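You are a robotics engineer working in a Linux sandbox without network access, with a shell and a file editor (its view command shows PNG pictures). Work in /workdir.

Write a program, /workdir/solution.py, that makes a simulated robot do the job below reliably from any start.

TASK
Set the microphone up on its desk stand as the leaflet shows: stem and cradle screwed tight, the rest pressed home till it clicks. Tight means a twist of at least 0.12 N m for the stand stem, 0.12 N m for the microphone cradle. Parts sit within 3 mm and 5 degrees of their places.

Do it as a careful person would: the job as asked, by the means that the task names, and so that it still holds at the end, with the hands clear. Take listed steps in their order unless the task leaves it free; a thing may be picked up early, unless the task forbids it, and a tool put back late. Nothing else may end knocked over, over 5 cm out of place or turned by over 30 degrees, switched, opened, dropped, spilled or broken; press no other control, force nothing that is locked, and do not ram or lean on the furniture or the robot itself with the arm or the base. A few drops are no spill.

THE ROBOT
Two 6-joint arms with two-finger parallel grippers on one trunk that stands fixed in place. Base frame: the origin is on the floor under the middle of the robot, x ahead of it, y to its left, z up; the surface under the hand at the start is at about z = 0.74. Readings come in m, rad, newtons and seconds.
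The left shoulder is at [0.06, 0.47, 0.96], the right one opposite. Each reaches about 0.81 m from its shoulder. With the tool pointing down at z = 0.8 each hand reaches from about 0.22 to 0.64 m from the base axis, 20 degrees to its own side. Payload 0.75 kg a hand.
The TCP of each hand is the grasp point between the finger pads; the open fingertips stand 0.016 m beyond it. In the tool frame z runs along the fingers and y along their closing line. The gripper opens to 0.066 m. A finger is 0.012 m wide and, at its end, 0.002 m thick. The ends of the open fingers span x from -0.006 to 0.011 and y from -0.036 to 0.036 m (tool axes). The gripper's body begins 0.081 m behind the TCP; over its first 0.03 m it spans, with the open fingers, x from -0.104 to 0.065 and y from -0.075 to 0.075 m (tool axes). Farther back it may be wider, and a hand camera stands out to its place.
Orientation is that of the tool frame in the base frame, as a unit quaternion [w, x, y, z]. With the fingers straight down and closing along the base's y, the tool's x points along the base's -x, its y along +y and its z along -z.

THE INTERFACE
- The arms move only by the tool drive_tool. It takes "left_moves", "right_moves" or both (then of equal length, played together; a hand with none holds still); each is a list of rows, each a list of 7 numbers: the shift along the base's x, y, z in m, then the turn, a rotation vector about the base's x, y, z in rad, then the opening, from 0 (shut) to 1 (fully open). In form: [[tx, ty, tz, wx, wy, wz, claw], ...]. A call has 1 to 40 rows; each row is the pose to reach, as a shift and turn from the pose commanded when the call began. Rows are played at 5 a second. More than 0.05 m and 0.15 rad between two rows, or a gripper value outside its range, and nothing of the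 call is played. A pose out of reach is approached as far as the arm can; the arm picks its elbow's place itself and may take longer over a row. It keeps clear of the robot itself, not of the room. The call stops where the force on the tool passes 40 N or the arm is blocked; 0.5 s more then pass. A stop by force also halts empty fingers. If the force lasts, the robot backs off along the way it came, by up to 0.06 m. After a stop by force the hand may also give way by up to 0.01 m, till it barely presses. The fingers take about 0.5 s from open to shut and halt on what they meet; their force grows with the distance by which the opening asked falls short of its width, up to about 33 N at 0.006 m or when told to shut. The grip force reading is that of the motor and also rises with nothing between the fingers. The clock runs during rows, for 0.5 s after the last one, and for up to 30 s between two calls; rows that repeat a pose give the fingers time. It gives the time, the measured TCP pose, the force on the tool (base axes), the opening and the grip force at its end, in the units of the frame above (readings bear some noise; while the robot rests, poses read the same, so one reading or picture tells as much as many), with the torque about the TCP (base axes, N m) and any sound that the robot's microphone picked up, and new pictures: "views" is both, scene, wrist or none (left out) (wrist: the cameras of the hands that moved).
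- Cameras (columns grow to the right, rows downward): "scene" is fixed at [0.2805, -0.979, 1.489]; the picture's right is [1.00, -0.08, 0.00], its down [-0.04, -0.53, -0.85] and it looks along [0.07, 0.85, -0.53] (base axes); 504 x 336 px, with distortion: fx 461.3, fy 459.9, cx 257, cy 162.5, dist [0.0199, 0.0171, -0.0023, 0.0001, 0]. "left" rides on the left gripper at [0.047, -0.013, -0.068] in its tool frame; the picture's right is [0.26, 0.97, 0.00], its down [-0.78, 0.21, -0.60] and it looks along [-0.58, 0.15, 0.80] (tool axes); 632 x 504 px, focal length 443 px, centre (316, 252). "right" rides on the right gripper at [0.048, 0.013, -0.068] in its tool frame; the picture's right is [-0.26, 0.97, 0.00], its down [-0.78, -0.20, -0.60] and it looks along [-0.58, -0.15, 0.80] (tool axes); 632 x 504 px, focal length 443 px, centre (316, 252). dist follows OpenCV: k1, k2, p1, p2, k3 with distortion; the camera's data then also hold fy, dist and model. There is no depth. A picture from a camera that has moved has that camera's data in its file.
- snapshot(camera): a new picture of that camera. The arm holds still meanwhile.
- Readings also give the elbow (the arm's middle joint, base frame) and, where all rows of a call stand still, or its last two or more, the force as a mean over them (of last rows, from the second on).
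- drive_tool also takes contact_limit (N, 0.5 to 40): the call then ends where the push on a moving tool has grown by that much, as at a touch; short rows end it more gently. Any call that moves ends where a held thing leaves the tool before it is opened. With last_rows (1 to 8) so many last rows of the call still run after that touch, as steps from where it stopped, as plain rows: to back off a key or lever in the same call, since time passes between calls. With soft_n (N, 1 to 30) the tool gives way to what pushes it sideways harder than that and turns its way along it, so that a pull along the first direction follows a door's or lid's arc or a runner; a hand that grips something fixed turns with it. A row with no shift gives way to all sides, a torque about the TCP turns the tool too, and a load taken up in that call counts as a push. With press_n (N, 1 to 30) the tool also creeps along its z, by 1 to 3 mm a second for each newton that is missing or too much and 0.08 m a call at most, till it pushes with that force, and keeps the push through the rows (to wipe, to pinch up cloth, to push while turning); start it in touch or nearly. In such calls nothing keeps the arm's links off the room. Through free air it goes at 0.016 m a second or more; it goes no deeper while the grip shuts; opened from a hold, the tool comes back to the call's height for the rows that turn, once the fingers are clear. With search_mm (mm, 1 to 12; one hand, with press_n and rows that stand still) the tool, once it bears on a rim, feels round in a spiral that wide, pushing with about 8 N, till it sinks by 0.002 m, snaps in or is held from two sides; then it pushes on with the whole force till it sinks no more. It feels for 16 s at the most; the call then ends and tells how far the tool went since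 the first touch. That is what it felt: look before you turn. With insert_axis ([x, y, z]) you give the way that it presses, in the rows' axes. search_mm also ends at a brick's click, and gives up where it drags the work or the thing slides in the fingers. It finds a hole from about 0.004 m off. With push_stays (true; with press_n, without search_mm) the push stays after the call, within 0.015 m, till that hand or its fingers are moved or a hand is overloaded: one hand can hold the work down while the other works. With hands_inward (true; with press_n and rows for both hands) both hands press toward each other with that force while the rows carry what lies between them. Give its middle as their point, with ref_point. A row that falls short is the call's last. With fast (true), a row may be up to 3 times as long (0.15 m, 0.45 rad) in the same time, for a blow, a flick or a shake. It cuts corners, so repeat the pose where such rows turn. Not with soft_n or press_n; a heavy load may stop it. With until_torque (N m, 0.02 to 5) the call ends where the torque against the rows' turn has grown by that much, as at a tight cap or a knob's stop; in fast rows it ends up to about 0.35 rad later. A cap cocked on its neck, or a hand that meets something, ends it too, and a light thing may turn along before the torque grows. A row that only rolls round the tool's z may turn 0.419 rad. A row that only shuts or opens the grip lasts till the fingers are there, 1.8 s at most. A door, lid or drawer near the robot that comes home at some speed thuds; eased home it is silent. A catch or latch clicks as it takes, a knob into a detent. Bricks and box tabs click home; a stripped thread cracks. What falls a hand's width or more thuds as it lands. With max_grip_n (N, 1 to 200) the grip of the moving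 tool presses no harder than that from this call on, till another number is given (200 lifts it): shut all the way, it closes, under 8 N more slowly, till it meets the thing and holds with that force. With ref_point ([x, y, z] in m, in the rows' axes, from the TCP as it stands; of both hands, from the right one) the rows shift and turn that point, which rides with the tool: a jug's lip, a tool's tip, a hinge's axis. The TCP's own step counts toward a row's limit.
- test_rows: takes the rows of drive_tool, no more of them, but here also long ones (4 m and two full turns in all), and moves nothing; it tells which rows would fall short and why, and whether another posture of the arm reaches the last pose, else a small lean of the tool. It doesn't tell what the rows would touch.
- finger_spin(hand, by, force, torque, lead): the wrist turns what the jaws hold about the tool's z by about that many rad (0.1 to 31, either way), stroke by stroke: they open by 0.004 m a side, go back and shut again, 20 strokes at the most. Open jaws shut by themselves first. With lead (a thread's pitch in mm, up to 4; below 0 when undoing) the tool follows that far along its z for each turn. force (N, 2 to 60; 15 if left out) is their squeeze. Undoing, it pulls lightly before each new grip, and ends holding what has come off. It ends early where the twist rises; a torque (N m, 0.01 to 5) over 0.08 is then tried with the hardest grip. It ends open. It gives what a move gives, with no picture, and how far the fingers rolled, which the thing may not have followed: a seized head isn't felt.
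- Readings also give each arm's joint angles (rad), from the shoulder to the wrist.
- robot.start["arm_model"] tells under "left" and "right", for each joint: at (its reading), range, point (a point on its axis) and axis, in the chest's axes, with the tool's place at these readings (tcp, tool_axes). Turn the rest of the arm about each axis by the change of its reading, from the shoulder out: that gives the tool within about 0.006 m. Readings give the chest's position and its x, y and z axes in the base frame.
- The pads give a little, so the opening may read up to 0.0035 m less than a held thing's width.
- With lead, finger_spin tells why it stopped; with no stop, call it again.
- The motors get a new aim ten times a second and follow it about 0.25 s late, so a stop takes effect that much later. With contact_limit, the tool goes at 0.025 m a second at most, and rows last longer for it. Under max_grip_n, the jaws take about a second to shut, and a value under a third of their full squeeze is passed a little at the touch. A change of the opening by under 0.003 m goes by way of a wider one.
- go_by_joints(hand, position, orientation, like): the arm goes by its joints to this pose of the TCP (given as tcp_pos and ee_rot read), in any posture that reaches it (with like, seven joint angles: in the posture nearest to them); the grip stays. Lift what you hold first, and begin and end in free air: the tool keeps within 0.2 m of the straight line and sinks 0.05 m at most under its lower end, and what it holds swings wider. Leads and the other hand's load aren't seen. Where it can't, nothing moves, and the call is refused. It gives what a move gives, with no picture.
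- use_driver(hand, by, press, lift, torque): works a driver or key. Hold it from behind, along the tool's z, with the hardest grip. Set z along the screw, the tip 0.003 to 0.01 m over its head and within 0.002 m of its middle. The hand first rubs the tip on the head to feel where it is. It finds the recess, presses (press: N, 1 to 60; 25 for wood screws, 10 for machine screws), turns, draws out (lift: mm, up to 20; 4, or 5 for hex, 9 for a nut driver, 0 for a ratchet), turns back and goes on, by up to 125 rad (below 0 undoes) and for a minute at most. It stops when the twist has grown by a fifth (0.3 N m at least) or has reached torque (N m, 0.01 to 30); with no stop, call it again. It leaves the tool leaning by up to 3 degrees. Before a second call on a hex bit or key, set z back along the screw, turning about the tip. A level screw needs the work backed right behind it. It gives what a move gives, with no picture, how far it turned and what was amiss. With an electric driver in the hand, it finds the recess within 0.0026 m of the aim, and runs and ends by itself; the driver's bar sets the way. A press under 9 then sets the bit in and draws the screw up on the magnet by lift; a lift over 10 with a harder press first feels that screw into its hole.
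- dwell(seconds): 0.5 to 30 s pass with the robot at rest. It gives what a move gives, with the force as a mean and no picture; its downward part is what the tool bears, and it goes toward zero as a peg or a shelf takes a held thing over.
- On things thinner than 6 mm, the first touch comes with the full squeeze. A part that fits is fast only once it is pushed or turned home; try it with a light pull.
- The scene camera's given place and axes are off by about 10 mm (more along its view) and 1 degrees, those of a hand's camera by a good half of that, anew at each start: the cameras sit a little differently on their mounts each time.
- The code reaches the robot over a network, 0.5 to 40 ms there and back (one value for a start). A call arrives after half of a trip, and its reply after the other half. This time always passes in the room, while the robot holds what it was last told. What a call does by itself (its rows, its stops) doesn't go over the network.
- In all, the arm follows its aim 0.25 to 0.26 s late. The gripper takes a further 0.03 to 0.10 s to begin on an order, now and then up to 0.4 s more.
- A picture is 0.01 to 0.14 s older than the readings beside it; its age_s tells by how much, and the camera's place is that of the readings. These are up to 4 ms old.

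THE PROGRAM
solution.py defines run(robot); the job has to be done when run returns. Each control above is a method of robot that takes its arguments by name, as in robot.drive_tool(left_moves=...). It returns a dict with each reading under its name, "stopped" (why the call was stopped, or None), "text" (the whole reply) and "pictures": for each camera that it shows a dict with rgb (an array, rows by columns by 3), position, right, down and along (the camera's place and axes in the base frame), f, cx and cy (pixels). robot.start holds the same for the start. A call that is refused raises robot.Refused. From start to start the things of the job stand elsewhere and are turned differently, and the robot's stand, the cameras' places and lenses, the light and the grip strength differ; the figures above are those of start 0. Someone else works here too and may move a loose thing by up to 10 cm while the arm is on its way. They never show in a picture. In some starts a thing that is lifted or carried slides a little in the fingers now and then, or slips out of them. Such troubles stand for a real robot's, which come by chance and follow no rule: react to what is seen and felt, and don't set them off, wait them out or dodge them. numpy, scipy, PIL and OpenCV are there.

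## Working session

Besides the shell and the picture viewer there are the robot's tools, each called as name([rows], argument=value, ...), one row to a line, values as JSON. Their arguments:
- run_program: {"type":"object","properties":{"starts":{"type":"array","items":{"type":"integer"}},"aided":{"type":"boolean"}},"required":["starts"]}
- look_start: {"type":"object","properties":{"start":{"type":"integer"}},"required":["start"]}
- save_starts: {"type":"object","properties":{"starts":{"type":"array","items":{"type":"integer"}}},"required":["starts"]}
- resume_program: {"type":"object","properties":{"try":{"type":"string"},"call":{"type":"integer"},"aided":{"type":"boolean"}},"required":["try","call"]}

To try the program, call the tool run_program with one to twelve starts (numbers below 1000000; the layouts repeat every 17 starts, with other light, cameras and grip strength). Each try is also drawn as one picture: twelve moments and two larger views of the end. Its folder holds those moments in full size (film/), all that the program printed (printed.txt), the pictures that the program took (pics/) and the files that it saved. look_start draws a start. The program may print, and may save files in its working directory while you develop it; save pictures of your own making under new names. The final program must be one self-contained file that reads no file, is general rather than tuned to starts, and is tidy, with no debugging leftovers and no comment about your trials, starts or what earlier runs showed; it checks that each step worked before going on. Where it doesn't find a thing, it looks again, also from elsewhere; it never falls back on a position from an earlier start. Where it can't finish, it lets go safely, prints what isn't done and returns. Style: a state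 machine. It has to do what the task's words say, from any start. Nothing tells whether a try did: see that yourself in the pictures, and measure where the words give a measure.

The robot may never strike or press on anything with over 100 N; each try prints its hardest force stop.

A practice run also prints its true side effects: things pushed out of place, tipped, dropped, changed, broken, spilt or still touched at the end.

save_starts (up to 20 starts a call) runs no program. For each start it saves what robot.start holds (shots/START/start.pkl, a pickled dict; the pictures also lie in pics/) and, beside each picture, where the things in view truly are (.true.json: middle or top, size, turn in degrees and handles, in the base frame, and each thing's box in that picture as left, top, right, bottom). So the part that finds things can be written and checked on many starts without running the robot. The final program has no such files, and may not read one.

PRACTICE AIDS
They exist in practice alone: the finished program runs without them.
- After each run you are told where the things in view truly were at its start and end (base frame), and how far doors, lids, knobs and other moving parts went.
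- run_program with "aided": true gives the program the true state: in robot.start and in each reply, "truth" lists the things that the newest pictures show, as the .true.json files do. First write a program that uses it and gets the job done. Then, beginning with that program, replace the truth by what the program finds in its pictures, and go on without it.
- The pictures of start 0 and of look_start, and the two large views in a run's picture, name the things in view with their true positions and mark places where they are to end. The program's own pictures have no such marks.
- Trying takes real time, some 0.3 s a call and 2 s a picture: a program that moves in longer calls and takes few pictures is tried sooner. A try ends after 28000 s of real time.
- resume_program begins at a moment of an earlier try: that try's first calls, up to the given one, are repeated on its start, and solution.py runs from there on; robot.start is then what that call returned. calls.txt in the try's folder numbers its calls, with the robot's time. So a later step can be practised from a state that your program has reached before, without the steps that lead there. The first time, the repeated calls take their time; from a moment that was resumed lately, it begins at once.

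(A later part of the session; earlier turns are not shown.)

run_program(starts=[32,33,34,35,36,37,38,39,40,41])

```text
start 32: the program ran to its end; ended at 811 s after 432 calls; force stops 0; side effects: none; picture: runs/044_start32/film.png
truly, at the start (base frame, m): stand stem middle [0.411, 0.193, 0.78], turned -175.0 degrees; microphone cradle middle [0.62, -0.135, 0.763], turned 4.0 degrees; microphone body middle [0.353, -0.167, 0.799], turned 84.0 degrees; mesh grille middle [0.351, 0.084, 0.766], turned 113.0 degrees; pop shield middle [0.51, 0.17, 0.869], turned -35.0 degrees; new valve middle [0.5, 0.27, 0.791], turned -90.0 degrees; thumb nut middle [0.506, 0.377, 0.892], turned -90.0 degrees; shield holder middle [0.51, 0.17, 0.752], turned -35.0 degrees; valve holder middle [0.5, 0.27, 0.751], turned -90.0 degrees; stand base middle [0.49, -0.028, 0.758], turned -90.0 degrees; preamp gain knob middle [0.463, 0.381, 0.764], turned to -140.0 degrees (shut -140.0, open 140.0); valve guard middle [0.506, 0.445, 0.859], turned -90.0 degrees; milky valve middle [0.506, 0.419, 0.828], turned -90.0 degrees; valve middle [0.506, 0.471, 0.828], turned -90.0 degrees; thumb nut middle [0.506, 0.513, 0.892], turned -90.0 degrees
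truly, at the end (base frame, m): stand stem middle [0.451, -0.05, 0.801], turned 122.0 degrees; microphone cradle middle [0.451, -0.05, 0.854], turned 30.0 degrees; microphone body middle [0.451, -0.05, 0.91], turned 43.0 degrees; mesh grille middle [0.451, -0.05, 0.962], turned 119.0 degrees; pop shield middle [0.453, -0.11, 0.882], turned -89.0 degrees; thumb nut middle [0.506, 0.513, 0.892], turned -90.0 degrees; valve guard middle [0.506, 0.445, 0.859], turned -90.0 degrees; thumb nut middle [0.506, 0.377, 0.892], turned -90.0 degrees; brown mailer left wall top middle [0.315, -0.463, 0.741], turned to 0.0 degrees (shut 90.0, open 0.0); brown mailer left outer wall middle [0.315, -0.504, 0.741], turned to -0.0 degrees (shut 90.0, open 0.0); brown mailer left inner wall middle [0.315, -0.423, 0.741], turned to 0.0 degrees (shut 90.0, open 0.0); milky valve middle [0.506, 0.419, 0.828], turned -90.0 degrees; brown mailer left back ear middle [0.408, -0.52, 0.741], turned to 0.0 degrees (shut 90.0, open 0.0); cassette album middle [0.485, -0.385, 0.774], turned -22.0 degrees; preamp gain knob middle [0.463, 0.381, 0.764], turned to -140.0 degrees (shut -140.0, open 140.0); brown mailer back wall middle [0.409, -0.63, 0.741], turned to -0.0 degrees (shut 90.0, open 0.0)
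truly, parts that move: preamp gain knob turns from -140 (shut) to 140 (open) degrees: -140 at the start, -140 to -140 on the way, -140 at the end; brown mailer left lid wing turns from 90 (shut) to 0 (open) degrees: 0 at the start, 0 to 0 on the way, 0 at the end; brown mailer left back ear turns from 90 (shut) to 0 (open) degrees: 0 at the start, 0 to 0 on the way, 0 at the end; brown mailer left inner wall turns from 90 (shut) to 0 (open) degrees: 0 at the start, 0 to 0 on the way, 0 at the end; brown mailer left wall top turns from 90 (shut) to 0 (open) degrees: 0 at the start, 0 to 0 on the way, 0 at the end; brown mailer left outer wall turns from 90 (shut) to 0 (open) degrees: -0 at the start, -0 to -0 on the way, -0 at the end; brown mailer left front ear turns from 90 (shut) to 0 (open) degrees: -0 at the start, -0 to -0 on the way, -0 at the end; brown mailer front wall turns from 90 (shut) to 0 (open) degrees: -0 at the start, -0 to -0 on the way, -0 at the end
The microphone is set up.
432 calls, cpu 89 ['done', 'done', 'done', 'done', 'done']

start 33: the program ran to its end; ended at 789 s after 462 calls; force stops 0; side effects: none; picture: runs/044_start33/film.png
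truly, at the start (base frame, m): stand stem middle [0.376, 0.161, 0.78], turned -131.0 degrees; microphone cradle middle [0.429, -0.163, 0.763], turned -44.0 degrees; microphone body middle [0.593, -0.066, 0.799], turned -178.0 degrees; mesh grille middle [0.501, 0.185, 0.766], turned 65.0 degrees; pop shield middle [0.484, 0.084, 0.869], turned -76.0 degrees; thumb nut middle [0.456, 0.377, 0.892], turned -90.0 degrees; stand base middle [0.44, -0.028, 0.758], turned -90.0 degrees; new valve middle [0.45, 0.27, 0.791], turned -90.0 degrees; valve guard middle [0.456, 0.445, 0.859], turned -90.0 degrees; valve holder middle [0.45, 0.27, 0.751], turned -90.0 degrees; shield holder middle [0.484, 0.084, 0.752], turned -76.0 degrees; preamp gain knob middle [0.413, 0.381, 0.764], turned to -140.0 degrees (shut -140.0, open 140.0); cassette album middle [0.435, -0.385, 0.774], turned -22.0 degrees; brown mailer left inner wall middle [0.265, -0.423, 0.741], turned to 0.0 degrees (shut 90.0, open 0.0); valve preamp middle [0.48, 0.445, 0.817], turned -90.0 degrees; brown mailer left wall top middle [0.265, -0.463, 0.741], turned to 0.0 degrees (shut 90.0, open 0.0)
truly, at the end (base frame, m): stand stem middle [0.432, -0.033, 0.801], turned -86.0 degrees; microphone cradle middle [0.432, -0.033, 0.854], turned -18.0 degrees; microphone body middle [0.432, -0.033, 0.91], turned -167.0 degrees; mesh grille middle [0.432, -0.033, 0.962], turned 6.0 degrees; pop shield middle [0.432, -0.093, 0.882], turned -91.0 degrees; brown mailer left inner wall middle [0.265, -0.423, 0.741], turned to 0.0 degrees (shut 90.0, open 0.0); brown mailer left back ear middle [0.358, -0.52, 0.741], turned to 0.0 degrees (shut 90.0, open 0.0); cassette album middle [0.435, -0.385, 0.774],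 turned -22.0 degrees; brown mailer middle [0.265, -0.63, 0.741], turned -90.0 degrees; brown mailer front wall middle [0.171, -0.63, 0.741], turned to -0.0 degrees (shut 90.0, open 0.0); brown mailer back wall middle [0.359, -0.63, 0.741], turned to -0.0 degrees (shut 90.0, open 0.0); brown mailer left lid wing middle [0.451, -0.525, 0.741], turned to 0.0 degrees (shut 90.0, open 0.0); brown mailer lid middle [0.451, -0.63, 0.741], turned to -0.0 degrees (shut 90.0, open 0.0)
truly, parts that move: preamp gain knob turns from -140 (shut) to 140 (open) degrees: -140 at the start, -140 to -140 on the way, -140 at the end; brown mailer left inner wall turns from 90 (shut) to 0 (open) degrees: 0 at the start, 0 to 0 on the way, 0 at the end; brown mailer left wall top turns from 90 (shut) to 0 (open) degrees: 0 at the start, 0 to 0 on the way, 0 at the end; brown mailer left lid wing turns from 90 (shut) to 0 (open) degrees: 0 at the start, 0 to 0 on the way, 0 at the end; brown mailer left back ear turns from 90 (shut) to 0 (open) degrees: 0 at the start, 0 to 0 on the way, 0 at the end; brown mailer lid turns from 90 (shut) to 0 (open) degrees: -0 at the start, -0 to -0 on the way, -0 at the end; brown mailer tuck flap turns from 90 (shut) to 0 (open) degrees: -0 at the start, -0 to -0 on the way, -0 at the end; brown mailer back wall turns from 90 (shut) to 0 (open) degrees: -0 at the start, -0 to -0 on the way, -0 at the end
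The microphone is set up.
462 calls, cpu 87 ['done', 'done', 'done', 'done', 'done']

start 34: the program ran to its end; ended at 1007 s after 648 calls; force stops 0; side effects: pop shield is still touched; picture: runs/044_start34/film.png
truly, at the start (base frame, m): stand stem middle [0.481, 0.239, 0.78], turned -10.0 degrees; microphone cradle middle [0.312, -0.148, 0.763], turned 145.0 degrees; microphone body middle [0.344, -0.064, 0.799], turned 163.0 degrees; mesh grille middle [0.54, 0.063, 0.766], turned -33.0 degrees; pop shield middle [0.413, 0.164, 0.869], turned -58.0 degrees; stand base middle [0.44, 0.022, 0.758], turned -90.0 degrees; shield holder middle [0.413, 0.164, 0.752], turned -58.0 degrees; cassette album middle [0.435, -0.335, 0.774], turned -22.0 degrees; new valve middle [0.45, 0.32, 0.791], turned -90.0 degrees; thumb nut middle [0.456, 0.427, 0.892], turned -90.0 degrees; valve holder middle [0.45, 0.32, 0.751], turned -90.0 degrees
truly, at the end (base frame, m): stand stem middle [0.435, 0.034, 0.801], turned -11.0 degrees; microphone cradle middle [0.435, 0.034, 0.854], turned 179.0 degrees; microphone body middle [0.435, 0.034, 0.91], turned 154.0 degrees; mesh grille middle [0.435, 0.034, 0.962], turned 20.0 degrees; pop shield middle [0.413, 0.001, 0.879], turned -91.0 degrees; stand base middle [0.435, 0.026, 0.758], turned -92.0 degrees; shield holder middle [0.413, 0.164, 0.752], turned -58.0 degrees; thumb nut middle [0.456, 0.427, 0.892], turned -90.0 degrees; thumb nut middle [0.456, 0.563, 0.892], turned -90.0 degrees; valve guard middle [0.456, 0.495, 0.859], turned -90.0 degrees; leaflet middle [0.742, 0.033, 0.873], turned -82.0 degrees; milky valve middle [0.456, 0.469, 0.828], turned -90.0 degrees; valve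 preamp middle [0.48, 0.495, 0.817], turned -90.0 degrees
truly, parts that move: preamp gain knob turns from -140 (shut) to 140 (open) degrees: -140 at the start, -140 to -140 on the way, -140 at the end; brown mailer left lid wing turns from 90 (shut) to 0 (open) degrees: 0 at the start, 0 to 0 on the way, 0 at the end; brown mailer left inner wall turns from 90 (shut) to 0 (open) degrees: 0 at the start, 0 to 0 on the way, 0 at the end; brown mailer left outer wall turns from 90 (shut) to 0 (open) degrees: -0 at the start, -0 to -0 on the way, -0 at the end; brown mailer left wall top turns from 90 (shut) to 0 (open) degrees: 0 at the start, 0 to 0 on the way, 0 at the end; brown mailer left back ear turns from 90 (shut) to 0 (open) degrees: 0 at the start, 0 to 0 on the way, 0 at the end; brown mailer back wall turns from 90 (shut) to 0 (open) degrees: -0 at the start, -0 to -0 on the way, -0 at the end; brown mailer left front ear turns from 90 (shut) to 0 (open) degrees: -0 at the start, -0 to -0 on the way, -0 at the end
h,a,k)
  File "solution.py", line 1245, in follow
    reply = self.drive(aims + aims[-1:] * hold, **options)
  File "solution.py", line 1229, in drive
    reply = self.robot.drive_tool(**{f"{self.side}_moves": np.array(rows).tolist()}, **options)
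  File "solution.py", line 2284, in call
    r=f(**k);s.n+=1;s.clock=r.get('clock',s.clock)
           ~~~~~~~~~~~~^^
Refused: row 1 steps farther than a row can; nothing moved

Trouble: row 1 steps farther than a row can; nothing moved
ached]))
    ~~~~~~~~~~~^^^^^^^^^^^^^^^^^^^^^^^
  File "solution.py", line 2334, in g
    r=f(*a,**k);s=show(h,a,k)
  File "solution.py", line 1245, in follow
    reply = self.drive(aims + aims[-1:] * hold, **options)
  File "solution.py", line 1229, in drive
    reply = self.robot.drive_tool(**{f"{self.side}_moves": np.array(rows).tolist()}, **options)
  File "solution.py", line 2284, in call
    r=f(**k);s.n+=1;s.clock=r.get('clock',s.clock)
           ~~~~~~~~~~~~^^
Refused: row 1 steps farther than a row can; nothing moved

Trouble: row 1 steps farther than a row can; nothing moved
ached]))
    ~~~~~~~~~~~^^^^^^^^^^^^^^^^^^^^^^^
  File "solution.py", line 2334, in g
    r=f(*a,**k);s=show(h,a,k)
  File "solution.py", line 1245, in follow
    reply = self.drive(aims + aims[-1:] * hold, **options)
  File "solution.py", line 1229, in drive
    reply = self.robot.drive_tool(**{f"{self.side}_moves": np.array(rows).tolist()}, **options)
  File "solution.py", line 2284, in call
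    r=f(**k);s.n+=1;s.clock=r.get('clock',s.clock)
           ~~~~~~~~~~~~^^
Refused: row 1 steps farther than a row can; nothing moved

Trouble: row 1 steps farther than a row can; nothing moved
Trouble: there is no place to put the shield down
Trouble: row 1 steps farther than a row can; nothing moved
Trouble: row 1 steps farther than a row can; nothing moved
Trouble: row 1 steps farther than a row can; nothing moved
Not done: the shield is not put on.
624 calls, cpu 120 ['done', 'done', 'done', 'done', 'not put on']

start 35: the program ran to its end; ended at 735 s after 435 calls; force stops 0; side effects: none; picture: runs/044_start35/film.png
truly, at the start (base frame, m): stand stem middle [0.409, 0.164, 0.78], turned 84.0 degrees; microphone cradle middle [0.286, 0.028, 0.763], turned 50.0 degrees; microphone body middle [0.293, -0.108, 0.799], turned 72.0 degrees; mesh grille middle [0.527, 0.168, 0.766], turned 5.0 degrees; pop shield middle [0.578, 0.093, 0.869], turned -68.0 degrees; stand base middle [0.44, 0.022, 0.758], turned -90.0 degrees; new valve middle [0.45, 0.32, 0.791], turned -90.0 degrees; valve holder middle [0.45, 0.32, 0.751], turned -90.0 degrees; cassette album middle [0.435, -0.335, 0.774], turned -22.0 degrees; shield holder middle [0.578, 0.093, 0.752], turned -68.0 degrees; preamp gain knob middle [0.413, 0.431, 0.764], turned to -140.0 degrees (shut -140.0, open 140.0); milky valve middle [0.456, 0.469, 0.828], turned -90.0 degrees; valve guard middle [0.456, 0.495, 0.859], turned -90.0 degrees
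truly, at the end (base frame, m): stand stem middle [0.436, 0.037, 0.801], turned 90.0 degrees; microphone cradle middle [0.436, 0.037, 0.854], turned 66.0 degrees; microphone body middle [0.436, 0.037, 0.91], turned 108.0 degrees; mesh grille middle [0.436, 0.037, 0.962], turned 20.0 degrees; pop shield middle [0.437, -0.023, 0.882], turned -88.0 degrees; brown mailer left outer wall middle [0.265, -0.454, 0.741], turned to -0.0 degrees (shut 90.0, open 0.0); brown mailer left wall top middle [0.265, -0.413, 0.741], turned to 0.0 degrees (shut 90.0, open 0.0); brown mailer left back ear middle [0.358, -0.47, 0.741], turned to 0.0 degrees (shut 90.0, open 0.0); brown mailer left inner wall middle [0.265, -0.373, 0.741], turned to 0.0 degrees (shut 90.0, open 0.0); brown mailer back wall middle [0.359, -0.58, 0.741], turned to -0.0 degrees (shut 90.0, open 0.0); cassette album middle [0.435, -0.335, 0.774], turned -22.0 degrees; valve preamp middle [0.48, 0.495, 0.817], turned -90.0 degrees; brown mailer left lid wing middle [0.451, -0.475, 0.741], turned to 0.0 degrees (shut 90.0, open 0.0); brown mailer lid middle [0.452, -0.58, 0.741], turned to -0.0 degrees (shut 90.0, open 0.0)
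truly, parts that move: preamp gain knob turns from -140 (shut) to 140 (open) degrees: -140 at the start, -140 to -140 on the way, -140 at the end; brown mailer left inner wall turns from 90 (shut) to 0 (open) degrees: 0 at the start, 0 to 0 on the way, 0 at the end; brown mailer lid turns from 90 (shut) to 0 (open) degrees: -0 at the start, -0 to -0 on the way, -0 at the end; brown mailer left outer wall turns from 90 (shut) to 0 (open) degrees: -0 at the start, -0 to -0 on the way, -0 at the end; brown mailer left wall top turns from 90 (shut) to 0 (open) degrees: 0 at the start, 0 to 0 on the way, 0 at the end; brown mailer left front ear turns from 90 (shut) to 0 (open) degrees: -0 at the start, -0 to -0 on the way, -0 at the end; brown mailer left back ear turns from 90 (shut) to 0 (open) degrees: 0 at the start, 0 to 0 on the way, 0 at the end; brown mailer back wall turns from 90 (shut) to 0 (open) degrees: -0 at the start, -0 to -0 on the way, -0 at the end
The microphone is set up.
435 calls, cpu 87 ['done', 'done', 'done', 'done', 'done']

start 36: the program ran to its end; ended at 746 s after 440 calls; force stops 0; side effects: none; picture: runs/044_start36/film.png
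truly, at the start (base frame, m): stand stem middle [0.596, 0.161, 0.78], turned 35.0 degrees; microphone cradle middle [0.308, 0.058, 0.763], turned 142.0 degrees; microphone body middle [0.382, 0.07, 0.799], turned 178.0 degrees; mesh grille middle [0.361, -0.081, 0.766], turned -131.0 degrees; pop shield middle [0.44, 0.202, 0.869], turned -48.0 degrees; cassette album middle [0.485, -0.285, 0.774], turned -22.0 degrees; stand base middle [0.49, 0.072, 0.758], turned -90.0 degrees; brown mailer left inner wall middle [0.315, -0.323, 0.741], turned to 0.0 degrees (shut 90.0, open 0.0); shield holder middle [0.44, 0.202, 0.752], turned -48.0 degrees; brown mailer left wall top middle [0.315, -0.363, 0.741], turned to 0.0 degrees (shut 90.0, open 0.0); new valve middle [0.5, 0.37, 0.791], turned -90.0 degrees; thumb nut middle [0.506, 0.477, 0.892], turned -90.0 degrees; brown mailer left outer wall middle [0.315, -0.404, 0.741], turned to -0.0 degrees (shut 90.0, open 0.0); brown mailer left back ear middle [0.408, -0.42, 0.741], turned to 0.0 degrees (shut 90.0, open 0.0)
truly, at the end (base frame, m): stand stem middle [0.484, 0.085, 0.801], turned 54.0 degrees; microphone cradle middle [0.484, 0.085, 0.854], turned 145.0 degrees; microphone body middle [0.484, 0.085, 0.91], turned -168.0 degrees; mesh grille middle [0.484, 0.085, 0.962], turned -132.0 degrees; pop shield middle [0.482, 0.025, 0.882], turned -94.0 degrees; thumb nut middle [0.506, 0.477, 0.892], turned -90.0 degrees; valve guard middle [0.506, 0.545, 0.859], turned -90.0 degrees; brown mailer front wall middle [0.221, -0.53, 0.741], turned to -0.0 degrees (shut 90.0, open 0.0); brown mailer left front ear middle [0.222, -0.42, 0.741], turned to -0.0 degrees (shut 90.0, open 0.0); brown mailer middle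 [0.315, -0.53, 0.741], turned -90.0 degrees; milky valve middle [0.506, 0.519, 0.828], turned -90.0 degrees; brown mailer left outer wall middle [0.315, -0.404, 0.741], turned to -0.0 degrees (shut 90.0, open 0.0); brown mailer left wall top middle [0.315, -0.363, 0.741], turned to 0.0 degrees (shut 90.0, open 0.0); brown mailer right front ear middle [0.222, -0.64, 0.741], turned to -0.0 degrees (shut 90.0, open 0.0); brown mailer back wall middle [0.409, -0.53, 0.741], turned to -0.0 degrees (shut 90.0, open 0.0); brown mailer left back ear middle [0.408, -0.42, 0.741], turned to 0.0 degrees (shut 90.0, open 0.0)
truly, parts that move: brown mailer left inner wall turns from 90 (shut) to 0 (open) degrees: 0 at the start, 0 to 0 on the way, 0 at the end; brown mailer left wall top turns from 90 (shut) to 0 (open) degrees: 0 at the start, 0 to 0 on the way, 0 at the end; brown mailer left outer wall turns from 90 (shut) to 0 (open) degrees: -0 at the start, -0 to -0 on the way, -0 at the end; brown mailer left back ear turns from 90 (shut) to 0 (open) degrees: 0 at the start, 0 to 0 on the way, 0 at the end; preamp gain knob turns from -140 (shut) to 140 (open) degrees: -140 at the start, -140 to -140 on the way, -140 at the end; brown mailer left lid wing turns from 90 (shut) to 0 (open) degrees: 0 at the start, 0 to 0 on the way, 0 at the end; brown mailer lid turns from 90 (shut) to 0 (open) degrees: -0 at the start, -0 to -0 on the way, -0 at the end; brown mailer tuck flap turns from 90 (shut) to 0 (open) degrees: -0 at the start, -0 to -0 on the way, -0 at the end
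The microphone is set up.
440 calls, cpu 85 ['done', 'done', 'done', 'done', 'done']

start 37: the program ran to its end; ended at 770 s after 450 calls; force stops 0; side effects: none; picture: runs/044_start37/film.png
truly, at the start (base frame, m): stand stem middle [0.464, -0.267, 0.78], turned -80.0 degrees; microphone cradle middle [0.386, -0.007, 0.763], turned 41.0 degrees; microphone body middle [0.394, -0.177, 0.799], turned 175.0 degrees; mesh grille middle [0.548, 0.103, 0.766], turned -54.0 degrees; pop shield middle [0.598, 0.024, 0.869], turned -68.0 degrees; new valve middle [0.5, 0.22, 0.791], turned -90.0 degrees; valve holder middle [0.5, 0.22, 0.751], turned -90.0 degrees; stand base middle [0.49, -0.078, 0.758], turned -90.0 degrees; valve guard middle [0.506, 0.395, 0.859], turned -90.0 degrees; milky valve middle [0.506, 0.369, 0.828], turned -90.0 degrees; preamp gain knob middle [0.463, 0.331, 0.764], turned to -140.0 degrees (shut -140.0, open 140.0); shield holder middle [0.598, 0.024, 0.752], turned -68.0 degrees; thumb nut middle [0.506, 0.463, 0.892], turned -90.0 degrees; cassette album middle [0.485, -0.435, 0.774], turned -22.0 degrees; brown mailer left inner wall middle [0.315, -0.473, 0.741], turned to 0.0 degrees (shut 90.0, open 0.0); valve preamp middle [0.53, 0.395, 0.817], turned -90.0 degrees
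truly, at the end (base frame, m): stand stem middle [0.461, -0.082, 0.801], turned -80.0 degrees; microphone cradle middle [0.461, -0.082, 0.854], turned 45.0 degrees; microphone body middle [0.461, -0.082, 0.91], turned 134.0 degrees; mesh grille middle [0.461, -0.082, 0.962], turned -79.0 degrees; pop shield middle [0.476, -0.14, 0.882], turned -76.0 degrees; thumb nut middle [0.506, 0.463, 0.892], turned -90.0 degrees; valve guard middle [0.506, 0.395, 0.859], turned -90.0 degrees; thumb nut middle [0.506, 0.327, 0.892], turned -90.0 degrees; brown mailer left inner wall middle [0.315, -0.473, 0.741], turned to 0.0 degrees (shut 90.0, open 0.0); valve middle [0.506, 0.421, 0.828], turned -90.0 degrees; milky valve middle [0.506, 0.369, 0.828], turned -90.0 degrees; cassette album middle [0.485, -0.435, 0.774], turned -22.0 degrees; brown mailer left back ear middle [0.408, -0.57, 0.741], turned to 0.0 degrees (shut 90.0, open 0.0); preamp gain knob middle [0.463, 0.331, 0.764], turned to -140.0 degrees (shut -140.0, open 140.0); valve preamp middle [0.53, 0.395, 0.817], turned -90.0 degrees; brown mailer left lid wing middle [0.501, -0.575, 0.741], turned to 0.0 degrees (shut 90.0, open 0.0)
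truly, parts that move: preamp gain knob turns from -140 (shut) to 140 (open) degrees: -140 at the start, -140 to -140 on the way, -140 at the end; brown mailer left inner wall turns from 90 (shut) to 0 (open) degrees: 0 at the start, 0 to 0 on the way, 0 at the end; brown mailer left lid wing turns from 90 (shut) to 0 (open) degrees: 0 at the start, 0 to 0 on the way, 0 at the end; brown mailer left back ear turns from 90 (shut) to 0 (open) degrees: 0 at the start, 0 to 0 on the way, 0 at the end; brown mailer tuck flap turns from 90 (shut) to 0 (open) degrees: -0 at the start, -0 to -0 on the way, -0 at the end; brown mailer left wall top turns from 90 (shut) to 0 (open) degrees: 0 at the start, 0 to 0 on the way, 0 at the end; brown mailer left outer wall turns from 90 (shut) to 0 (open) degrees: -0 at the start, -0 to -0 on the way, -0 at the end; brown mailer back wall turns from 90 (shut) to 0 (open) degrees: -0 at the start, -0 to -0 on the way, -0 at the end
The microphone is set up.
450 calls, cpu 85 ['done', 'done', 'done', 'done', 'done']

start 38: the program did not end by itself; ended at 711 s after 408 calls; force stops 0; side effects: none; picture: runs/044_start38/film.png
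truly, at the start (base frame, m): stand stem middle [0.406, -0.258, 0.78], turned -138.0 degrees; microphone cradle middle [0.308, -0.127, 0.763], turned 148.0 degrees; microphone body middle [0.538, -0.263, 0.799], turned -134.0 degrees; mesh grille middle [0.396, -0.02, 0.766], turned 164.0 degrees; pop shield middle [0.504, 0.045, 0.869], turned -33.0 degrees; cassette album middle [0.435, -0.485, 0.774], turned -22.0 degrees; new valve middle [0.45, 0.17, 0.791], turned -90.0 degrees; stand base middle [0.44, -0.128, 0.758], turned -90.0 degrees; shield holder middle [0.504, 0.045, 0.752], turned -33.0 degrees; valve holder middle [0.45, 0.17, 0.751], turned -90.0 degrees; brown mailer left inner wall middle [0.265, -0.523, 0.741], turned to 0.0 degrees (shut 90.0, open 0.0); brown mailer left wall top middle [0.265, -0.563, 0.741], turned to 0.0 degrees (shut 90.0, open 0.0); preamp gain knob middle [0.413, 0.281, 0.764], turned to -140.0 degrees (shut -140.0, open 140.0); brown mailer left back ear middle [0.358, -0.62, 0.741], turned to 0.0 degrees (shut 90.0, open 0.0); brown mailer left lid wing middle [0.451, -0.625, 0.741], turned to 0.0 degrees (shut 90.0, open 0.0); valve guard middle [0.456, 0.345, 0.859], turned -90.0 degrees
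truly, at the end (base frame, m): stand stem middle [0.44, -0.119, 0.801], turned -128.0 degrees; microphone cradle middle [0.44, -0.119, 0.854], turned 138.0 degrees; microphone body middle [0.44, -0.119, 0.91], turned -91.0 degrees; mesh grille middle [0.44, -0.119, 0.962], turned -163.0 degrees; pop shield middle [0.439, -0.179, 0.882], turned -89.0 degrees; brown mailer left inner wall middle [0.265, -0.523, 0.741], turned to 0.0 degrees (shut 90.0, open 0.0); brown mailer left wall top middle [0.265, -0.563, 0.741], turned to 0.0 degrees (shut 90.0, open 0.0); cassette album middle [0.435, -0.485, 0.774], turned -22.0 degrees; brown mailer left outer wall middle [0.265, -0.604, 0.741], turned to -0.0 degrees (shut 90.0, open 0.0); brown mailer left front ear middle [0.172, -0.62, 0.741], turned to -0.0 degrees (shut 90.0, open 0.0); brown mailer left back ear middle [0.358, -0.62, 0.741], turned to 0.0 degrees (shut 90.0, open 0.0); brown mailer left lid wing middle [0.451, -0.625, 0.741], turned to 0.0 degrees (shut 90.0, open 0.0); brown mailer middle [0.265, -0.73, 0.741], turned -90.0 degrees; brown mailer front wall middle [0.171, -0.73, 0.741], turned to -0.0 degrees (shut 90.0, open 0.0)
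truly, parts that move: brown mailer left inner wall turns from 90 (shut) to 0 (open) degrees: 0 at the start, 0 to 0 on the way, 0 at the end; brown mailer left wall top turns from 90 (shut) to 0 (open) degrees: 0 at the start, 0 to 0 on the way, 0 at the end; preamp gain knob turns from -140 (shut) to 140 (open) degrees: -140 at the start, -140 to -140 on the way, -140 at the end; brown mailer left back ear turns from 90 (shut) to 0 (open) degrees: 0 at the start, 0 to 0 on the way, 0 at the end; brown mailer left lid wing turns from 90 (shut) to 0 (open) degrees: 0 at the start, 0 to 0 on the way, 0 at the end; brown mailer left outer wall turns from 90 (shut) to 0 (open) degrees: -0 at the start, -0 to -0 on the way, -0 at the end; brown mailer lid turns from 90 (shut) to 0 (open) degrees: -0 at the start, -0 to -0 on the way, -0 at the end; brown mailer tuck flap turns from 90 (shut) to 0 (open) degrees: -0 at the start, -0 to -0 on the way, -0 at the end
The microphone is set up.
408 calls, cpu 74 ['done', 'done', 'done', 'done', 'done']

start 39: the program ran to its end; ended at 739 s after 420 calls; force stops 0; side effects: none; picture: runs/044_start39/film.png
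truly, at the start (base frame, m): stand stem middle [0.496, -0.011, 0.78], turned -37.0 degrees; microphone cradle middle [0.575, -0.226, 0.763], turned 5.0 degrees; microphone body middle [0.328, -0.008, 0.799], turned -114.0 degrees; mesh grille middle [0.3, -0.227, 0.766], turned 59.0 degrees; pop shield middle [0.579, -0.045, 0.869], turned -56.0 degrees; stand base middle [0.44, -0.128, 0.758], turned -90.0 degrees; thumb nut middle [0.456, 0.277, 0.892], turned -90.0 degrees; new valve middle [0.45, 0.17, 0.791], turned -90.0 degrees; cassette album middle [0.435, -0.485, 0.774], turned -22.0 degrees; valve holder middle [0.45, 0.17, 0.751], turned -90.0 degrees; shield holder middle [0.579, -0.045, 0.752], turned -56.0 degrees; valve guard middle [0.456, 0.345, 0.859], turned -90.0 degrees; milky valve middle [0.456, 0.319, 0.828], turned -90.0 degrees; preamp gain knob middle [0.413, 0.281, 0.764], turned to -140.0 degrees (shut -140.0, open 140.0); brown mailer left inner wall middle [0.265, -0.523, 0.741], turned to 0.0 degrees (shut 90.0, open 0.0)
truly, at the end (base frame, m): stand stem middle [0.437, -0.136, 0.801], turned -11.0 degrees; microphone cradle middle [0.437, -0.136, 0.854], turned 1.0 degrees; microphone body middle [0.437, -0.136, 0.91], turned -156.0 degrees; mesh grille middle [0.437, -0.136, 0.962], turned -19.0 degrees; pop shield middle [0.424, -0.194, 0.882], turned -103.0 degrees; thumb nut middle [0.456, 0.413, 0.892], turned -90.0 degrees; valve guard middle [0.456, 0.345, 0.859], turned -90.0 degrees; thumb nut middle [0.456, 0.277, 0.892], turned -90.0 degrees; brown mailer left inner wall middle [0.265, -0.523, 0.741], turned to 0.0 degrees (shut 90.0, open 0.0); milky valve middle [0.456, 0.319, 0.828], turned -90.0 degrees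; brown mailer left wall top middle [0.265, -0.563, 0.741], turned to 0.0 degrees (shut 90.0, open 0.0); cassette album middle [0.435, -0.485, 0.774], turned -22.0 degrees; brown mailer left outer wall middle [0.265, -0.604, 0.741], turned to -0.0 degrees (shut 90.0, open 0.0); brown mailer left front ear middle [0.172, -0.62, 0.741], turned to -0.0 degrees (shut 90.0, open 0.0); brown mailer left back ear middle [0.358, -0.62, 0.741], turned to 0.0 degrees (shut 90.0, open 0.0); scrap tray middle [0.47, 0.525, 0.754], turned -88.0 degrees
truly, parts that move: preamp gain knob turns from -140 (shut) to 140 (open) degrees: -140 at the start, -140 to -140 on the way, -140 at the end; brown mailer left inner wall turns from 90 (shut) to 0 (open) degrees: 0 at the start, 0 to 0 on the way, 0 at the end; brown mailer left lid wing turns from 90 (shut) to 0 (open) degrees: 0 at the start, 0 to 0 on the way, 0 at the end; brown mailer left back ear turns from 90 (shut) to 0 (open) degrees: 0 at the start, 0 to 0 on the way, 0 at the end; brown mailer left wall top turns from 90 (shut) to 0 (open) degrees: 0 at the start, 0 to 0 on the way, 0 at the end; brown mailer left outer wall turns from 90 (shut) to 0 (open) degrees: -0 at the start, -0 to -0 on the way, -0 at the end; brown mailer lid turns from 90 (shut) to 0 (open) degrees: -0 at the start, -0 to -0 on the way, -0 at the end; brown mailer tuck flap turns from 90 (shut) to 0 (open) degrees: -0 at the start, -0 to -0 on the way, -0 at the end
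Trouble: the cradle is not in its place
The microphone is set up.
420 calls, cpu 84 ['done', 'done', 'done', 'done', 'done']

start 40: the program ran to its end; ended at 853 s after 487 calls; force stops 0; side effects: none; picture: runs/044_start40/film.png
truly, at the start (base frame, m): stand stem middle [0.535, 0.212, 0.78], turned -17.0 degrees; microphone cradle middle [0.588, -0.049, 0.763], turned 168.0 degrees; microphone body middle [0.625, -0.136, 0.799], turned 174.0 degrees; mesh grille middle [0.328, -0.178, 0.766], turned -19.0 degrees; pop shield middle [0.468, 0.143, 0.869], turned -70.0 degrees; new valve middle [0.45, 0.27, 0.791], turned -90.0 degrees; stand base middle [0.44, -0.028, 0.758], turned -90.0 degrees; shield holder middle [0.468, 0.143, 0.752], turned -70.0 degrees; valve holder middle [0.45, 0.27, 0.751], turned -90.0 degrees; cassette album middle [0.435, -0.385, 0.774], turned -22.0 degrees; valve guard middle [0.456, 0.445, 0.859], turned -90.0 degrees; milky valve middle [0.456, 0.419, 0.828], turned -90.0 degrees; preamp gain knob middle [0.413, 0.381, 0.764], turned to -140.0 degrees (shut -140.0, open 140.0)
truly, at the end (base frame, m): stand stem middle [0.43, -0.036, 0.801], turned -15.0 degrees; microphone cradle middle [0.43, -0.036, 0.854], turned 160.0 degrees; microphone body middle [0.43, -0.036, 0.91], turned -158.0 degrees; mesh grille middle [0.43, -0.036, 0.962], turned -87.0 degrees; pop shield middle [0.427, -0.095, 0.882], turned -91.0 degrees; brown mailer left inner wall middle [0.265, -0.423, 0.741], turned to 0.0 degrees (shut 90.0, open 0.0); brown mailer left back ear middle [0.358, -0.52, 0.741], turned to 0.0 degrees (shut 90.0, open 0.0); cassette album middle [0.435, -0.385, 0.774], turned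 -22.0 degrees; brown mailer left lid wing middle [0.451, -0.525, 0.741], turned to 0.0 degrees (shut 90.0, open 0.0); new valve middle [0.45, 0.27, 0.791], turned -90.0 degrees; brown mailer lid middle [0.451, -0.63, 0.741], turned to -0.0 degrees (shut 90.0, open 0.0)
truly, parts that move: preamp gain knob turns from -140 (shut) to 140 (open) degrees: -140 at the start, -140 to -140 on the way, -140 at the end; brown mailer left lid wing turns from 90 (shut) to 0 (open) degrees: 0 at the start, 0 to 0 on the way, 0 at the end; brown mailer left back ear turns from 90 (shut) to 0 (open) degrees: 0 at the start, 0 to 0 on the way, 0 at the end; brown mailer lid turns from 90 (shut) to 0 (open) degrees: -0 at the start, -0 to -0 on the way, -0 at the end; brown mailer left wall top turns from 90 (shut) to 0 (open) degrees: 0 at the start, 0 to 0 on the way, 0 at the end; brown mailer left inner wall turns from 90 (shut) to 0 (open) degrees: 0 at the start, 0 to 0 on the way, 0 at the end; brown mailer left outer wall turns from 90 (shut) to 0 (open) degrees: -0 at the start, -0 to -0 on the way, -0 at the end; brown mailer left front ear turns from 90 (shut) to 0 (open) degrees: -0 at the start, -0 to -0 on the way, -0 at the end
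The microphone is set up.
487 calls, cpu 91 ['done', 'done', 'done', 'done', 'done']

start 41: the program ran to its end; ended at 772 s after 450 calls; force stops 0; side effects: none; picture: runs/044_start41/film.png
truly, at the start (base frame, m): stand stem middle [0.496, -0.196, 0.78], turned 165.0 degrees; microphone cradle middle [0.523, 0.114, 0.763], turned 15.0 degrees; microphone body middle [0.335, 0.076, 0.799], turned -157.0 degrees; mesh grille middle [0.315, -0.097, 0.766], turned -105.0 degrees; pop shield middle [0.414, 0.107, 0.869], turned -31.0 degrees; thumb nut middle [0.456, 0.377, 0.892], turned -90.0 degrees; new valve middle [0.45, 0.27, 0.791], turned -90.0 degrees; shield holder middle [0.414, 0.107, 0.752], turned -31.0 degrees; valve holder middle [0.45, 0.27, 0.751], turned -90.0 degrees; stand base middle [0.44, -0.028, 0.758], turned -90.0 degrees; valve guard middle [0.456, 0.445, 0.859], turned -90.0 degrees; milky valve middle [0.456, 0.419, 0.828], turned -90.0 degrees; preamp gain knob middle [0.413, 0.381, 0.764], turned to -140.0 degrees (shut -140.0, open 140.0); valve middle [0.456, 0.471, 0.828], turned -90.0 degrees; valve preamp middle [0.48, 0.445, 0.817], turned -90.0 degrees; cassette album middle [0.435, -0.385, 0.774], turned -22.0 degrees
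truly, at the end (base frame, m): stand stem middle [0.431, -0.031, 0.801], turned -176.0 degrees; microphone cradle middle [0.431, -0.031, 0.854], turned 59.0 degrees; microphone body middle [0.431, -0.031, 0.91], turned -147.0 degrees; mesh grille middle [0.431, -0.031, 0.962], turned -72.0 degrees; pop shield middle [0.43, -0.091, 0.882], turned -95.0 degrees; thumb nut middle [0.456, 0.513, 0.892], turned -90.0 degrees; valve guard middle [0.456, 0.445, 0.859], turned -90.0 degrees; thumb nut middle [0.456, 0.377, 0.892], turned -90.0 degrees; milky valve middle [0.456, 0.419, 0.828], turned -90.0 degrees; brown mailer left inner wall middle [0.265, -0.423, 0.741], turned to 0.0 degrees (shut 90.0, open 0.0); brown mailer left back ear middle [0.358, -0.52, 0.741], turned to 0.0 degrees (shut 90.0, open 0.0); preamp gain knob middle [0.413, 0.381, 0.764], turned to -140.0 degrees (shut -140.0, open 140.0); cassette album middle [0.435, -0.385, 0.774], turned -22.0 degrees; valve preamp middle [0.48, 0.445, 0.817], turned -90.0 degrees; brown mailer left lid wing middle [0.451, -0.525, 0.741], turned to 0.0 degrees (shut 90.0, open 0.0); new valve middle [0.45, 0.27, 0.791], turned -90.0 degrees
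truly, parts that move: preamp gain knob turns from -140 (shut) to 140 (open) degrees: -140 at the start, -140 to -140 on the way, -140 at the end; brown mailer left inner wall turns from 90 (shut) to 0 (open) degrees: 0 at the start, 0 to 0 on the way, 0 at the end; brown mailer left lid wing turns from 90 (shut) to 0 (open) degrees: 0 at the start, 0 to 0 on the way, 0 at the end; brown mailer left wall top turns from 90 (shut) to 0 (open) degrees: 0 at the start, 0 to 0 on the way, 0 at the end; brown mailer left outer wall turns from 90 (shut) to 0 (open) degrees: -0 at the start, -0 to -0 on the way, -0 at the end; brown mailer left front ear turns from 90 (shut) to 0 (open) degrees: -0 at the start, -0 to -0 on the way, -0 at the end; brown mailer left back ear turns from 90 (shut) to 0 (open) degrees: 0 at the start, 0 to 0 on the way, 0 at the end; brown mailer back wall turns from 90 (shut) to 0 (open) degrees: -0 at the start, -0 to -0 on the way, -0 at the end
The microphone is set up.
450 calls, cpu 86 ['done', 'done', 'done', 'done', 'done']
```

```bash
cd /workdir; df -h /workdir /tmp | cat; du -sh runs; ls -la runs/044_start38 runs/044_start39 | head -40; cat runs/044_start38/printed.txt; tail -3 runs/044_start38/calls.txt | cut -c1-200; free -m
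```

```text
Filesystem      Size  Used Avail Use% Mounted on
/dev/vda        252G  8.2G   73G  11% /
/dev/vda        252G  8.2G   73G  11% /
6.4G	runs
runs/044_start38:
total 35156
drwxr-xr-x  5 agent agent     4096 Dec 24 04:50 .
drwxr-xr-x 88 agent agent     4096 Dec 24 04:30 ..
-rw-r--r--  1 agent agent     9064 Jan  1  1970 calls.txt
drwxr-xr-x  2 agent agent     4096 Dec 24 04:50 film
-rw-r--r--  1 agent agent  1408112 Jan  1  1970 film.png
-rw-r--r--  1 agent agent    12215 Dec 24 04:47 log.txt
drwxr-xr-x  2 agent agent     4096 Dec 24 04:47 ov
drwxr-xr-x  2 agent agent    12288 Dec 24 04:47 pics
-rw-r--r--  1 agent agent       85 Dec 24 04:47 printed.txt
-rw-r--r--  1 agent agent   115834 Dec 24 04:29 solution.py
-rw-r--r--  1 agent agent 34412338 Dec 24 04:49 state.pkl

runs/044_start39:
total 86636
drwxr-xr-x  5 agent agent     4096 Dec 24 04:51 .
drwxr-xr-x 88 agent agent     4096 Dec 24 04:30 ..
-rw-r--r--  1 agent agent     9342 Jan  1  1970 calls.txt
drwxr-xr-x  2 agent agent     4096 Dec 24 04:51 film
-rw-r--r--  1 agent agent  1470358 Jan  1  1970 film.png
-rw-r--r--  1 agent agent    12911 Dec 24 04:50 log.txt
drwxr-xr-x  2 agent agent     4096 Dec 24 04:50 ov
drwxr-xr-x  2 agent agent    12288 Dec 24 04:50 pics
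-rw-r--r--  1 agent agent      125 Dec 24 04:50 printed.txt
-rw-r--r--  1 agent agent   115834 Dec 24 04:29 solution.py
-rw-r--r--  1 agent agent 87063290 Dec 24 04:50 state.pkl
The microphone is set up.
408 calls, cpu 74 ['done', 'done', 'done', 'done', 'done']
406 707.0 s drive_tool
407 707.0 s snapshot
408 710.8 s drive_tool
               total        used        free      shared  buff/cache   available
Mem:            3984         364        3570          13         284        3620
Swap:              0           0           0
```

```bash
cd /workdir && grep -n "pick shield" -A60 runs/044_start34/log.txt | cut -c1-200 | head -90; grep Trouble runs/044_start34/printed.txt | uniq -c
```

```text
188:== 385 t668 pick shield left
189-  v74 c389 l shield q0.77/115 d[ 0.1 -0.4  0.3][ 0.   0.  -0.1]
190-  v75 c392 l shield q0.74/81 d[-0.2 -0.  -0.4][0. 0. 0.]
191-     grip w0.0055
192-  v76 c395 l shield q0.70/38 d[-0.4 -0.5  0.1][ 0.1 -0.3  0.1]
193-== 395 t685 carry shield left
194-== 395 t685 hand_over shield left
195-  v77 c397 l shield q0.68/37 d[-0.1  0.1  0.3][ 0.1 -0.1  0. ]
196-  v78 c401 r shield q0.56/160 d[2.7 2.4 4.8][ 0.4 -0.2 -2.4]
197-  v79 c404 r shield q0.48/114 d[ 0.5 -0.   0.5][-0.1 -0.3  0.2]
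198-     grip w0.0055
199-  v80 c409 r shield q0.51/64 d[ 0.6  0.3 -0.2][ 0.1  0.2 -0.1]
200-== 409 t709 carry shield right
201-  v81 c413 r base q0.37/271 d[-0.5  0.9  0.4][ 0.   0.  -0.2] shield q0.54/82 d[-0.2 -0.5 -0.4][-0.4 -0.4  1.9] off[123.1 -36.1  11.1] l29.8
202-  v82 c415 r shield q0.51/83 d[ 0.1 -0.   0. ][ 0.  -0.1  0.9] base q0.43/159 d[ 0.  -0.6 -0.1][-0.1  0.1  0. ] off[ 1.   0.8 27.7] l0.5
203-== 415 t727 enter shield right
204-  v83 c418 r shield q0.50/85 d[ 0.  -0.   0.1][0.  0.  0.2] base q0.38/150 d[0.2 0.  0. ][ 0.  -0.1  0. ] off[-0.6  0.2 17. ] l0.1
205-     follow F0.2 Fz 5.2 off[-0.9  1.  14.8]
206-     follow F0.2 Fz 7.0 off[-0.8  1.  14.6]
207-     follow F2.2 Fz 9.4 off[-0.8  1.3 14.5]
208-     follow F4.2 Fz 13.2 off[-0.6  1.  14.4]
209-  v84 c423 r shield q0.47/84 d[ 0.1  0.1 -0. ][0.1 0.  0. ] base q0.35/151 d[ 0.2  0.1 -0. ][0. 0. 0.] off[-0.8  1.  14.4] l1.1
210-  v85 c431 r shield q0.50/84 d[-0.1 -0.   0.1][ 0.   0.1 -0.4] base q0.39/153 d[ 0.  -0.1  0. ][0. 0. 0.] off[-0.4  1.  19. ] l0.2
211-  v86 c434 r shield q0.47/83 d[ 0.1 -0.  -0. ][0.  0.  0.1] base q0.38/153 d[0.  0.  0.1][0. 0. 0.] off[ 0.2 -0.3 18.2] l0.2
212-     follow F0.2 Fz 4.7 off[ 0.6 -0.2 14.7]
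213-     follow F0.2 Fz 5.8 off[-0.4  0.6 14.4]
214-     follow F2.2 Fz 8.0 off[-0.7  0.6 14.3]
215-     follow F4.2 Fz 13.8 off[ 0.   0.3 14.2]
216-  v87 c439 r shield q0.47/80 d[ 0.2  0.  -0.1][ 0.1  0.2 -0.3] base q0.38/148 d[ 0.1 -0.4 -0.2][-0.1  0.   0. ] off[ 0.1  0.7 14.3] l1.2
217-  v88 c444 r shield q0.46/73 d[ 0.1  0.5 -0. ][ 0.3 -0.1 -2.1] base q0.38/151 d[-0.2  0.3  0.1][0. 0. 0.] off[-0.8 -0.1 17.6] l0.3
218-     follow F0.2 Fz 3.4 off[-2.2  1.2 14.5]
219-     follow F0.2 Fz 4.6 off[-2.3  1.3 14.4]
220-     follow F2.2 Fz 8.9 off[-2.2  1.4 14.2]
221-     follow F4.2 Fz 12.7 off[-0.5  0.9 14.1]
222-  v89 c449 r shield q0.51/77 d[-1.2  0.5  0.1][ 0.4  0.9 -0.2] base q0.37/134 d[ 0.1 -0.2 -0. ][0. 0. 0.] off[-1.9  1.7 14.3] l1.8
223-  v90 c453 r shield q0.52/57 d[ 0.1 -0.4  0.1][-0.4 -0.8 -0.3] base q0.34/139 d[-0.4  0.2 -0. ][0. 0. 0.] off[ 1.1 -1.2 18.8] l0.6
224-  v91 c457 r shield q0.52/65 d[ 0.  -0.1 -0.1][ 0.   0.2 -0.1] base q0.37/137 d[0.5 0.  0.2][ 0.  -0.1  0. ] off[ 0.2  0.8 16.9] l0.3
225-     follow F0.2 Fz 6.1 off[-0.6  1.5 14.1]
226-     follow F0.2 Fz 6.0 off[-0.7  1.6 14.1]
227-     follow F2.2 Fz 9.3 off[-1.2  1.7 14.1]
228-     follow F4.2 Fz 13.5 off[-0.3  1.5 13.8]
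229-  v92 c462 r shield q0.43/70 d[-0.4  0.  -1. ][0.  0.  0.3] base q0.36/134 d[ 0.  -0.3 -0.2][0. 0. 0.] off[-0.7  1.9 13. ] l1.3
230-  v93 c471 r shield q0.50/64 d[ 0.4 -0.1  1.1][-0.1  0.1 -0.4] base q0.37/141 d[-0.1  0.4 -0.1][0.1 0.  0. ] off[ 0.  -0.5 20.1] l0.3
231-     follow F0.2 Fz 2.1 off[-0.4 -0.3 16.5]
232-     follow F0.2 Fz 3.9 off[-0.1  0.1 14.6]
233-     follow F0.2 Fz 6.2 off[-0.5  0.7 14.3]
234-     follow F2.2 Fz 9.4 off[-0.4  0.7 14.3]
235-     follow F4.2 Fz 12.6 off[ 0.1  0.3 14.1]
236-  v94 c477 r shield q0.47/61 d[-0.6  0.2 -1.1][0.1 0.2 0.4] base q0.32/120 d[-0.1 -0.5  0.1][0. 0. 0.] off[-0.4  1.  13. ] l1.4
237-  v95 c481 r shield q0.39/79 d[ 0.6 -0.8  1.1][-0.6  0.2  0.1] base q0.38/136 d[-0.1  0.3  0.1][0. 0. 0.] off[ 1.4 -1.5 20. ] l1.1
238-  v96 c490 r shield q0.43/69 d[ 0.5  0.2 -0.1][ 0.2 -0.5 -0.5] base q0.39/156 d[-0.   0.5 -0.2][0.1 0.  0. ] off[-0.1  2.2 20.3] l0.6
239-  v97 c497 r shield q0.43/70 d[-0.7  0.4  0.2][ 0.2 -0.2 -0.1] base q0.35/136 d[ 0.  -0.5  0.1][0. 0. 0.] off[-0.9  0.3 17.5] l0.5
240-     follow F0.2 Fz 5.0 off[ 0.4 -0.5 14.4]
241-     follow F0.2 Fz 7.9 off[-1.1  1.  14.3]
242-     follow F2.2 Fz 11.2 off[-1.2  1.4 14.2]
243-     follow F4.2 Fz 14.8 off[-0.3  1.3 14. ]
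244-  v98 c502 r shield q0.46/73 d[-0.  -0.2  0.1][-0.2  0.1  0.1] base q0.32/125 d[ 0.1 -0.1  0. ][0. 0. 0.] off[-0.4  1.2 14. ] l1.0
245-  v99 c506 r shield q0.44/74 d[ 0.3 -0.1  0.1][-0.1  0.1 -0.2] base q0.35/138 d[-0.2  0.2  0. ][0. 0. 0.] off[ 1.7 -0.5 17.8] l0.2
246-     follow F0.2 Fz 4.0 off[ 2.1 -1.6 15. ]
247-     follow F0.2 Fz 5.8 off[ 1.7 -0.4 14.1]
248-     follow F2.2 Fz 10.7 off[ 1.6 -0.2 14. ]
      1 Trouble: the shield does not go on
      1 Trouble: the shield has missed its place
     21 Trouble: row 1 steps farther than a row can; nothing moved
      1 Trouble: there is no place to put the shield down
      3 Trouble: row 1 steps farther than a row can; nothing moved
```

```bash
cd /workdir && sed -n 248,330p runs/044_start34/log.txt | cut -c1-190 | grep -v "follow F[24]" | head -70
```

```text
  v100 c511 r shield q0.43/73 d[-1.   0.3  0. ][0.2 0.5 0.5] base q0.33/120 d[ 0.3 -0.4 -0.1][-0.1  0.   0. ] off[ 0.9  0.  14.1] l1.3
  v101 c514 r shield q0.45/76 d[ 2.2 -0.6 -0.4][-0.3 -0.1 -0.7] base q0.36/142 d[0.  0.3 0.1][ 0.1 -0.1  0. ] off[ 3.3  0.  18. ] l0.3
  v102 c517 r shield q0.41/74 d[ 1.7 -0.3 -0.3][-0.1  0.5 -1. ] base q0.36/134 d[0. 0. 0.][0. 0. 0.] off[ 3.2 -0.2 16.5] l0.4
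  v103 c519 r shield q0.47/78 d[-1.6  0.5  0.3][ 0.2 -0.5  0.5] base q0.37/136 d[ 0.   0.1 -0. ][0. 0. 0.] off[-0.1  1.4 18.2] l0.5
     follow F0.2 Fz 3.7 off[ 0.3  0.3 13.7]
     follow F0.2 Fz 7.8 off[-0.   0.5 13.5]
  v104 c524 r shield q0.46/79 d[ 0.1 -0.3  0. ][-0.2  0.1  0.6] base q0.33/125 d[ 0. -0.  0.][0. 0. 0.] off[ 0.4  0.9 13.4] l0.9
  TROUBLE the shield does not go on
== 525 t870 recover shield right
     grip w0.0055
== 529 t876 carry shield right
  v105 c532 r base q0.39/232 d[0.2 0.4 0.3][ 0.1 -0.1  0. ] shield q0.38/80 d[-0.  -0.1  0. ][-0.1  0.   0.3] off[106.8 -51.6   4.8] l35.3
  v106 c534 r shield q0.47/80 d[-0.2  0.4  0.1][ 0.2 -0.2 -1. ] base q0.42/139 d[-0.4 -0.3 -0.4][-0.1  0.   0. ] off[ 1.1 -0.2 31.9] l0.4
== 534 t887 enter shield right
  v107 c536 r shield q0.48/80 d[ 0.2 -0.1 -0. ][0.  0.1 0. ] base q0.32/130 d[-0.3 -0.2  0.1][0. 0. 0.] off[-0.5 -1.3 18.6] l0.4
     follow F0.2 Fz 2.4 off[-0.4 -1.3 15.7]
     follow F0.2 Fz 3.8 off[-0.3 -1.5 13.5]
     follow F0.2 Fz 7.2 off[-1.1 -1.  13.4]
  v108 c542 r shield q0.39/81 d[-0.1  0.1  0. ][ 0.1 -0.2  0.4] base q0.30/116 d[-0.1 -0.1 -0. ][0. 0. 0.] off[-1.1 -0.5 13.4] l0.9
  v109 c552 r shield q0.46/80 d[ 0.2 -0.2  0.1][-0.1  0.3  0. ] base q0.33/135 d[ 0.2 -0.   0.1][-0.1  0.   0. ] off[-1.8 -2.3 17. ] l0.1
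  v110 c557 r shield q0.45/80 d[ 0.5 -0.  -0.2][ 0.   0.1 -0.2] base q0.34/141 d[-0.3  0.3  0.1][0.1 0.  0. ] off[-1.5 -1.4 18. ] l0.2
     follow F0.2 Fz 2.8 off[-1.6 -0.2 15.2]
     follow F0.2 Fz 3.1 off[-2.1 -0.1 12.9]
     follow F0.2 Fz 3.9 off[-2.8 -0.1 12.4]
  v111 c562 r shield q0.37/79 d[-0.4  0.  -0.3][0.  0.  0.1] base q0.37/105 d[ 0.1 -0.6 -0. ][-0.1  0.   0. ] off[-1.3 -2.1  5.5] l1.0
== 562 t923 press shield right
     follow F0.2 Fz 2.7 off[-1.4 -2.2  2.2]
     follow F0.2 Fz 3.4 off[-1.9 -1.9 -0.6]
     follow F0.2 Fz 3.7 off[-2.  -2.1 -2. ]
     follow F0.2 Fz 4.6 off[-2.7 -1.1 -2.4]
     follow F6.2 Fz 14.6 off[ 0.8  0.1 -2.5]
     follow F8.2 Fz 19.5 off[ 2.9  0.7 -2.8]
     follow F10.2 Fz 22.9 off[ 4.6  1.6 -4.6]
     follow F8.2 Fz 21.5 off[ 4.5  1.9 -4.9]
     follow F10.2 Fz 22.7 off[ 4.2  2.  -5.3]
     follow F12.2 Fz 28.4 off[ 4.7  2.1 -5.4]
     follow F14.2 Fz 31.2 off[ 4.9  2.1 -5.5]
     follow F16.2 Fz 35.6 off[ 5.4  2.4 -5.7]
     follow F18.2 Fz 38.0 off[ 5.7  2.5 -5.6]
  v112 c578 r shield q0.49/71 d[-20.   -2.9   7. ][-2.6 13.9  0.1] base q0.39/142 d[ 0.2 -0.6 -0.5][-0.1  0.1  0. ] off[-14.7  -1.4   0.7] l10.8
  TROUBLE the shield has missed its place
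== 578 t944 recover shield right
     grip w0.0059
== 581 t950 recover shield right
     grip w0.0059
== 584 t954 recover shield right
     grip w0.0059
== 586 t957 recover shield right
     grip w0.0059
== 588 t959 recover shield right
     grip w0.0059
== 590 t962 recover shield right
     grip w0.0059
== 592 t964 recover shield right
     grip w0.0059
== 594 t967 recover shield right
     grip w0.0059
== 596 t969 recover shield right
     grip w0.0059
== 598 t972 recover shield right
     grip w0.0059
== 600 t974 recover shield right
     grip w0.0059
== 602 t977 recover shield right
     grip w0.0059
== 604 t979 recover shield right
     grip w0.0059
== 606 t982 recover shield right
     grip w0.0059
== 608 t984 recover shield right
```

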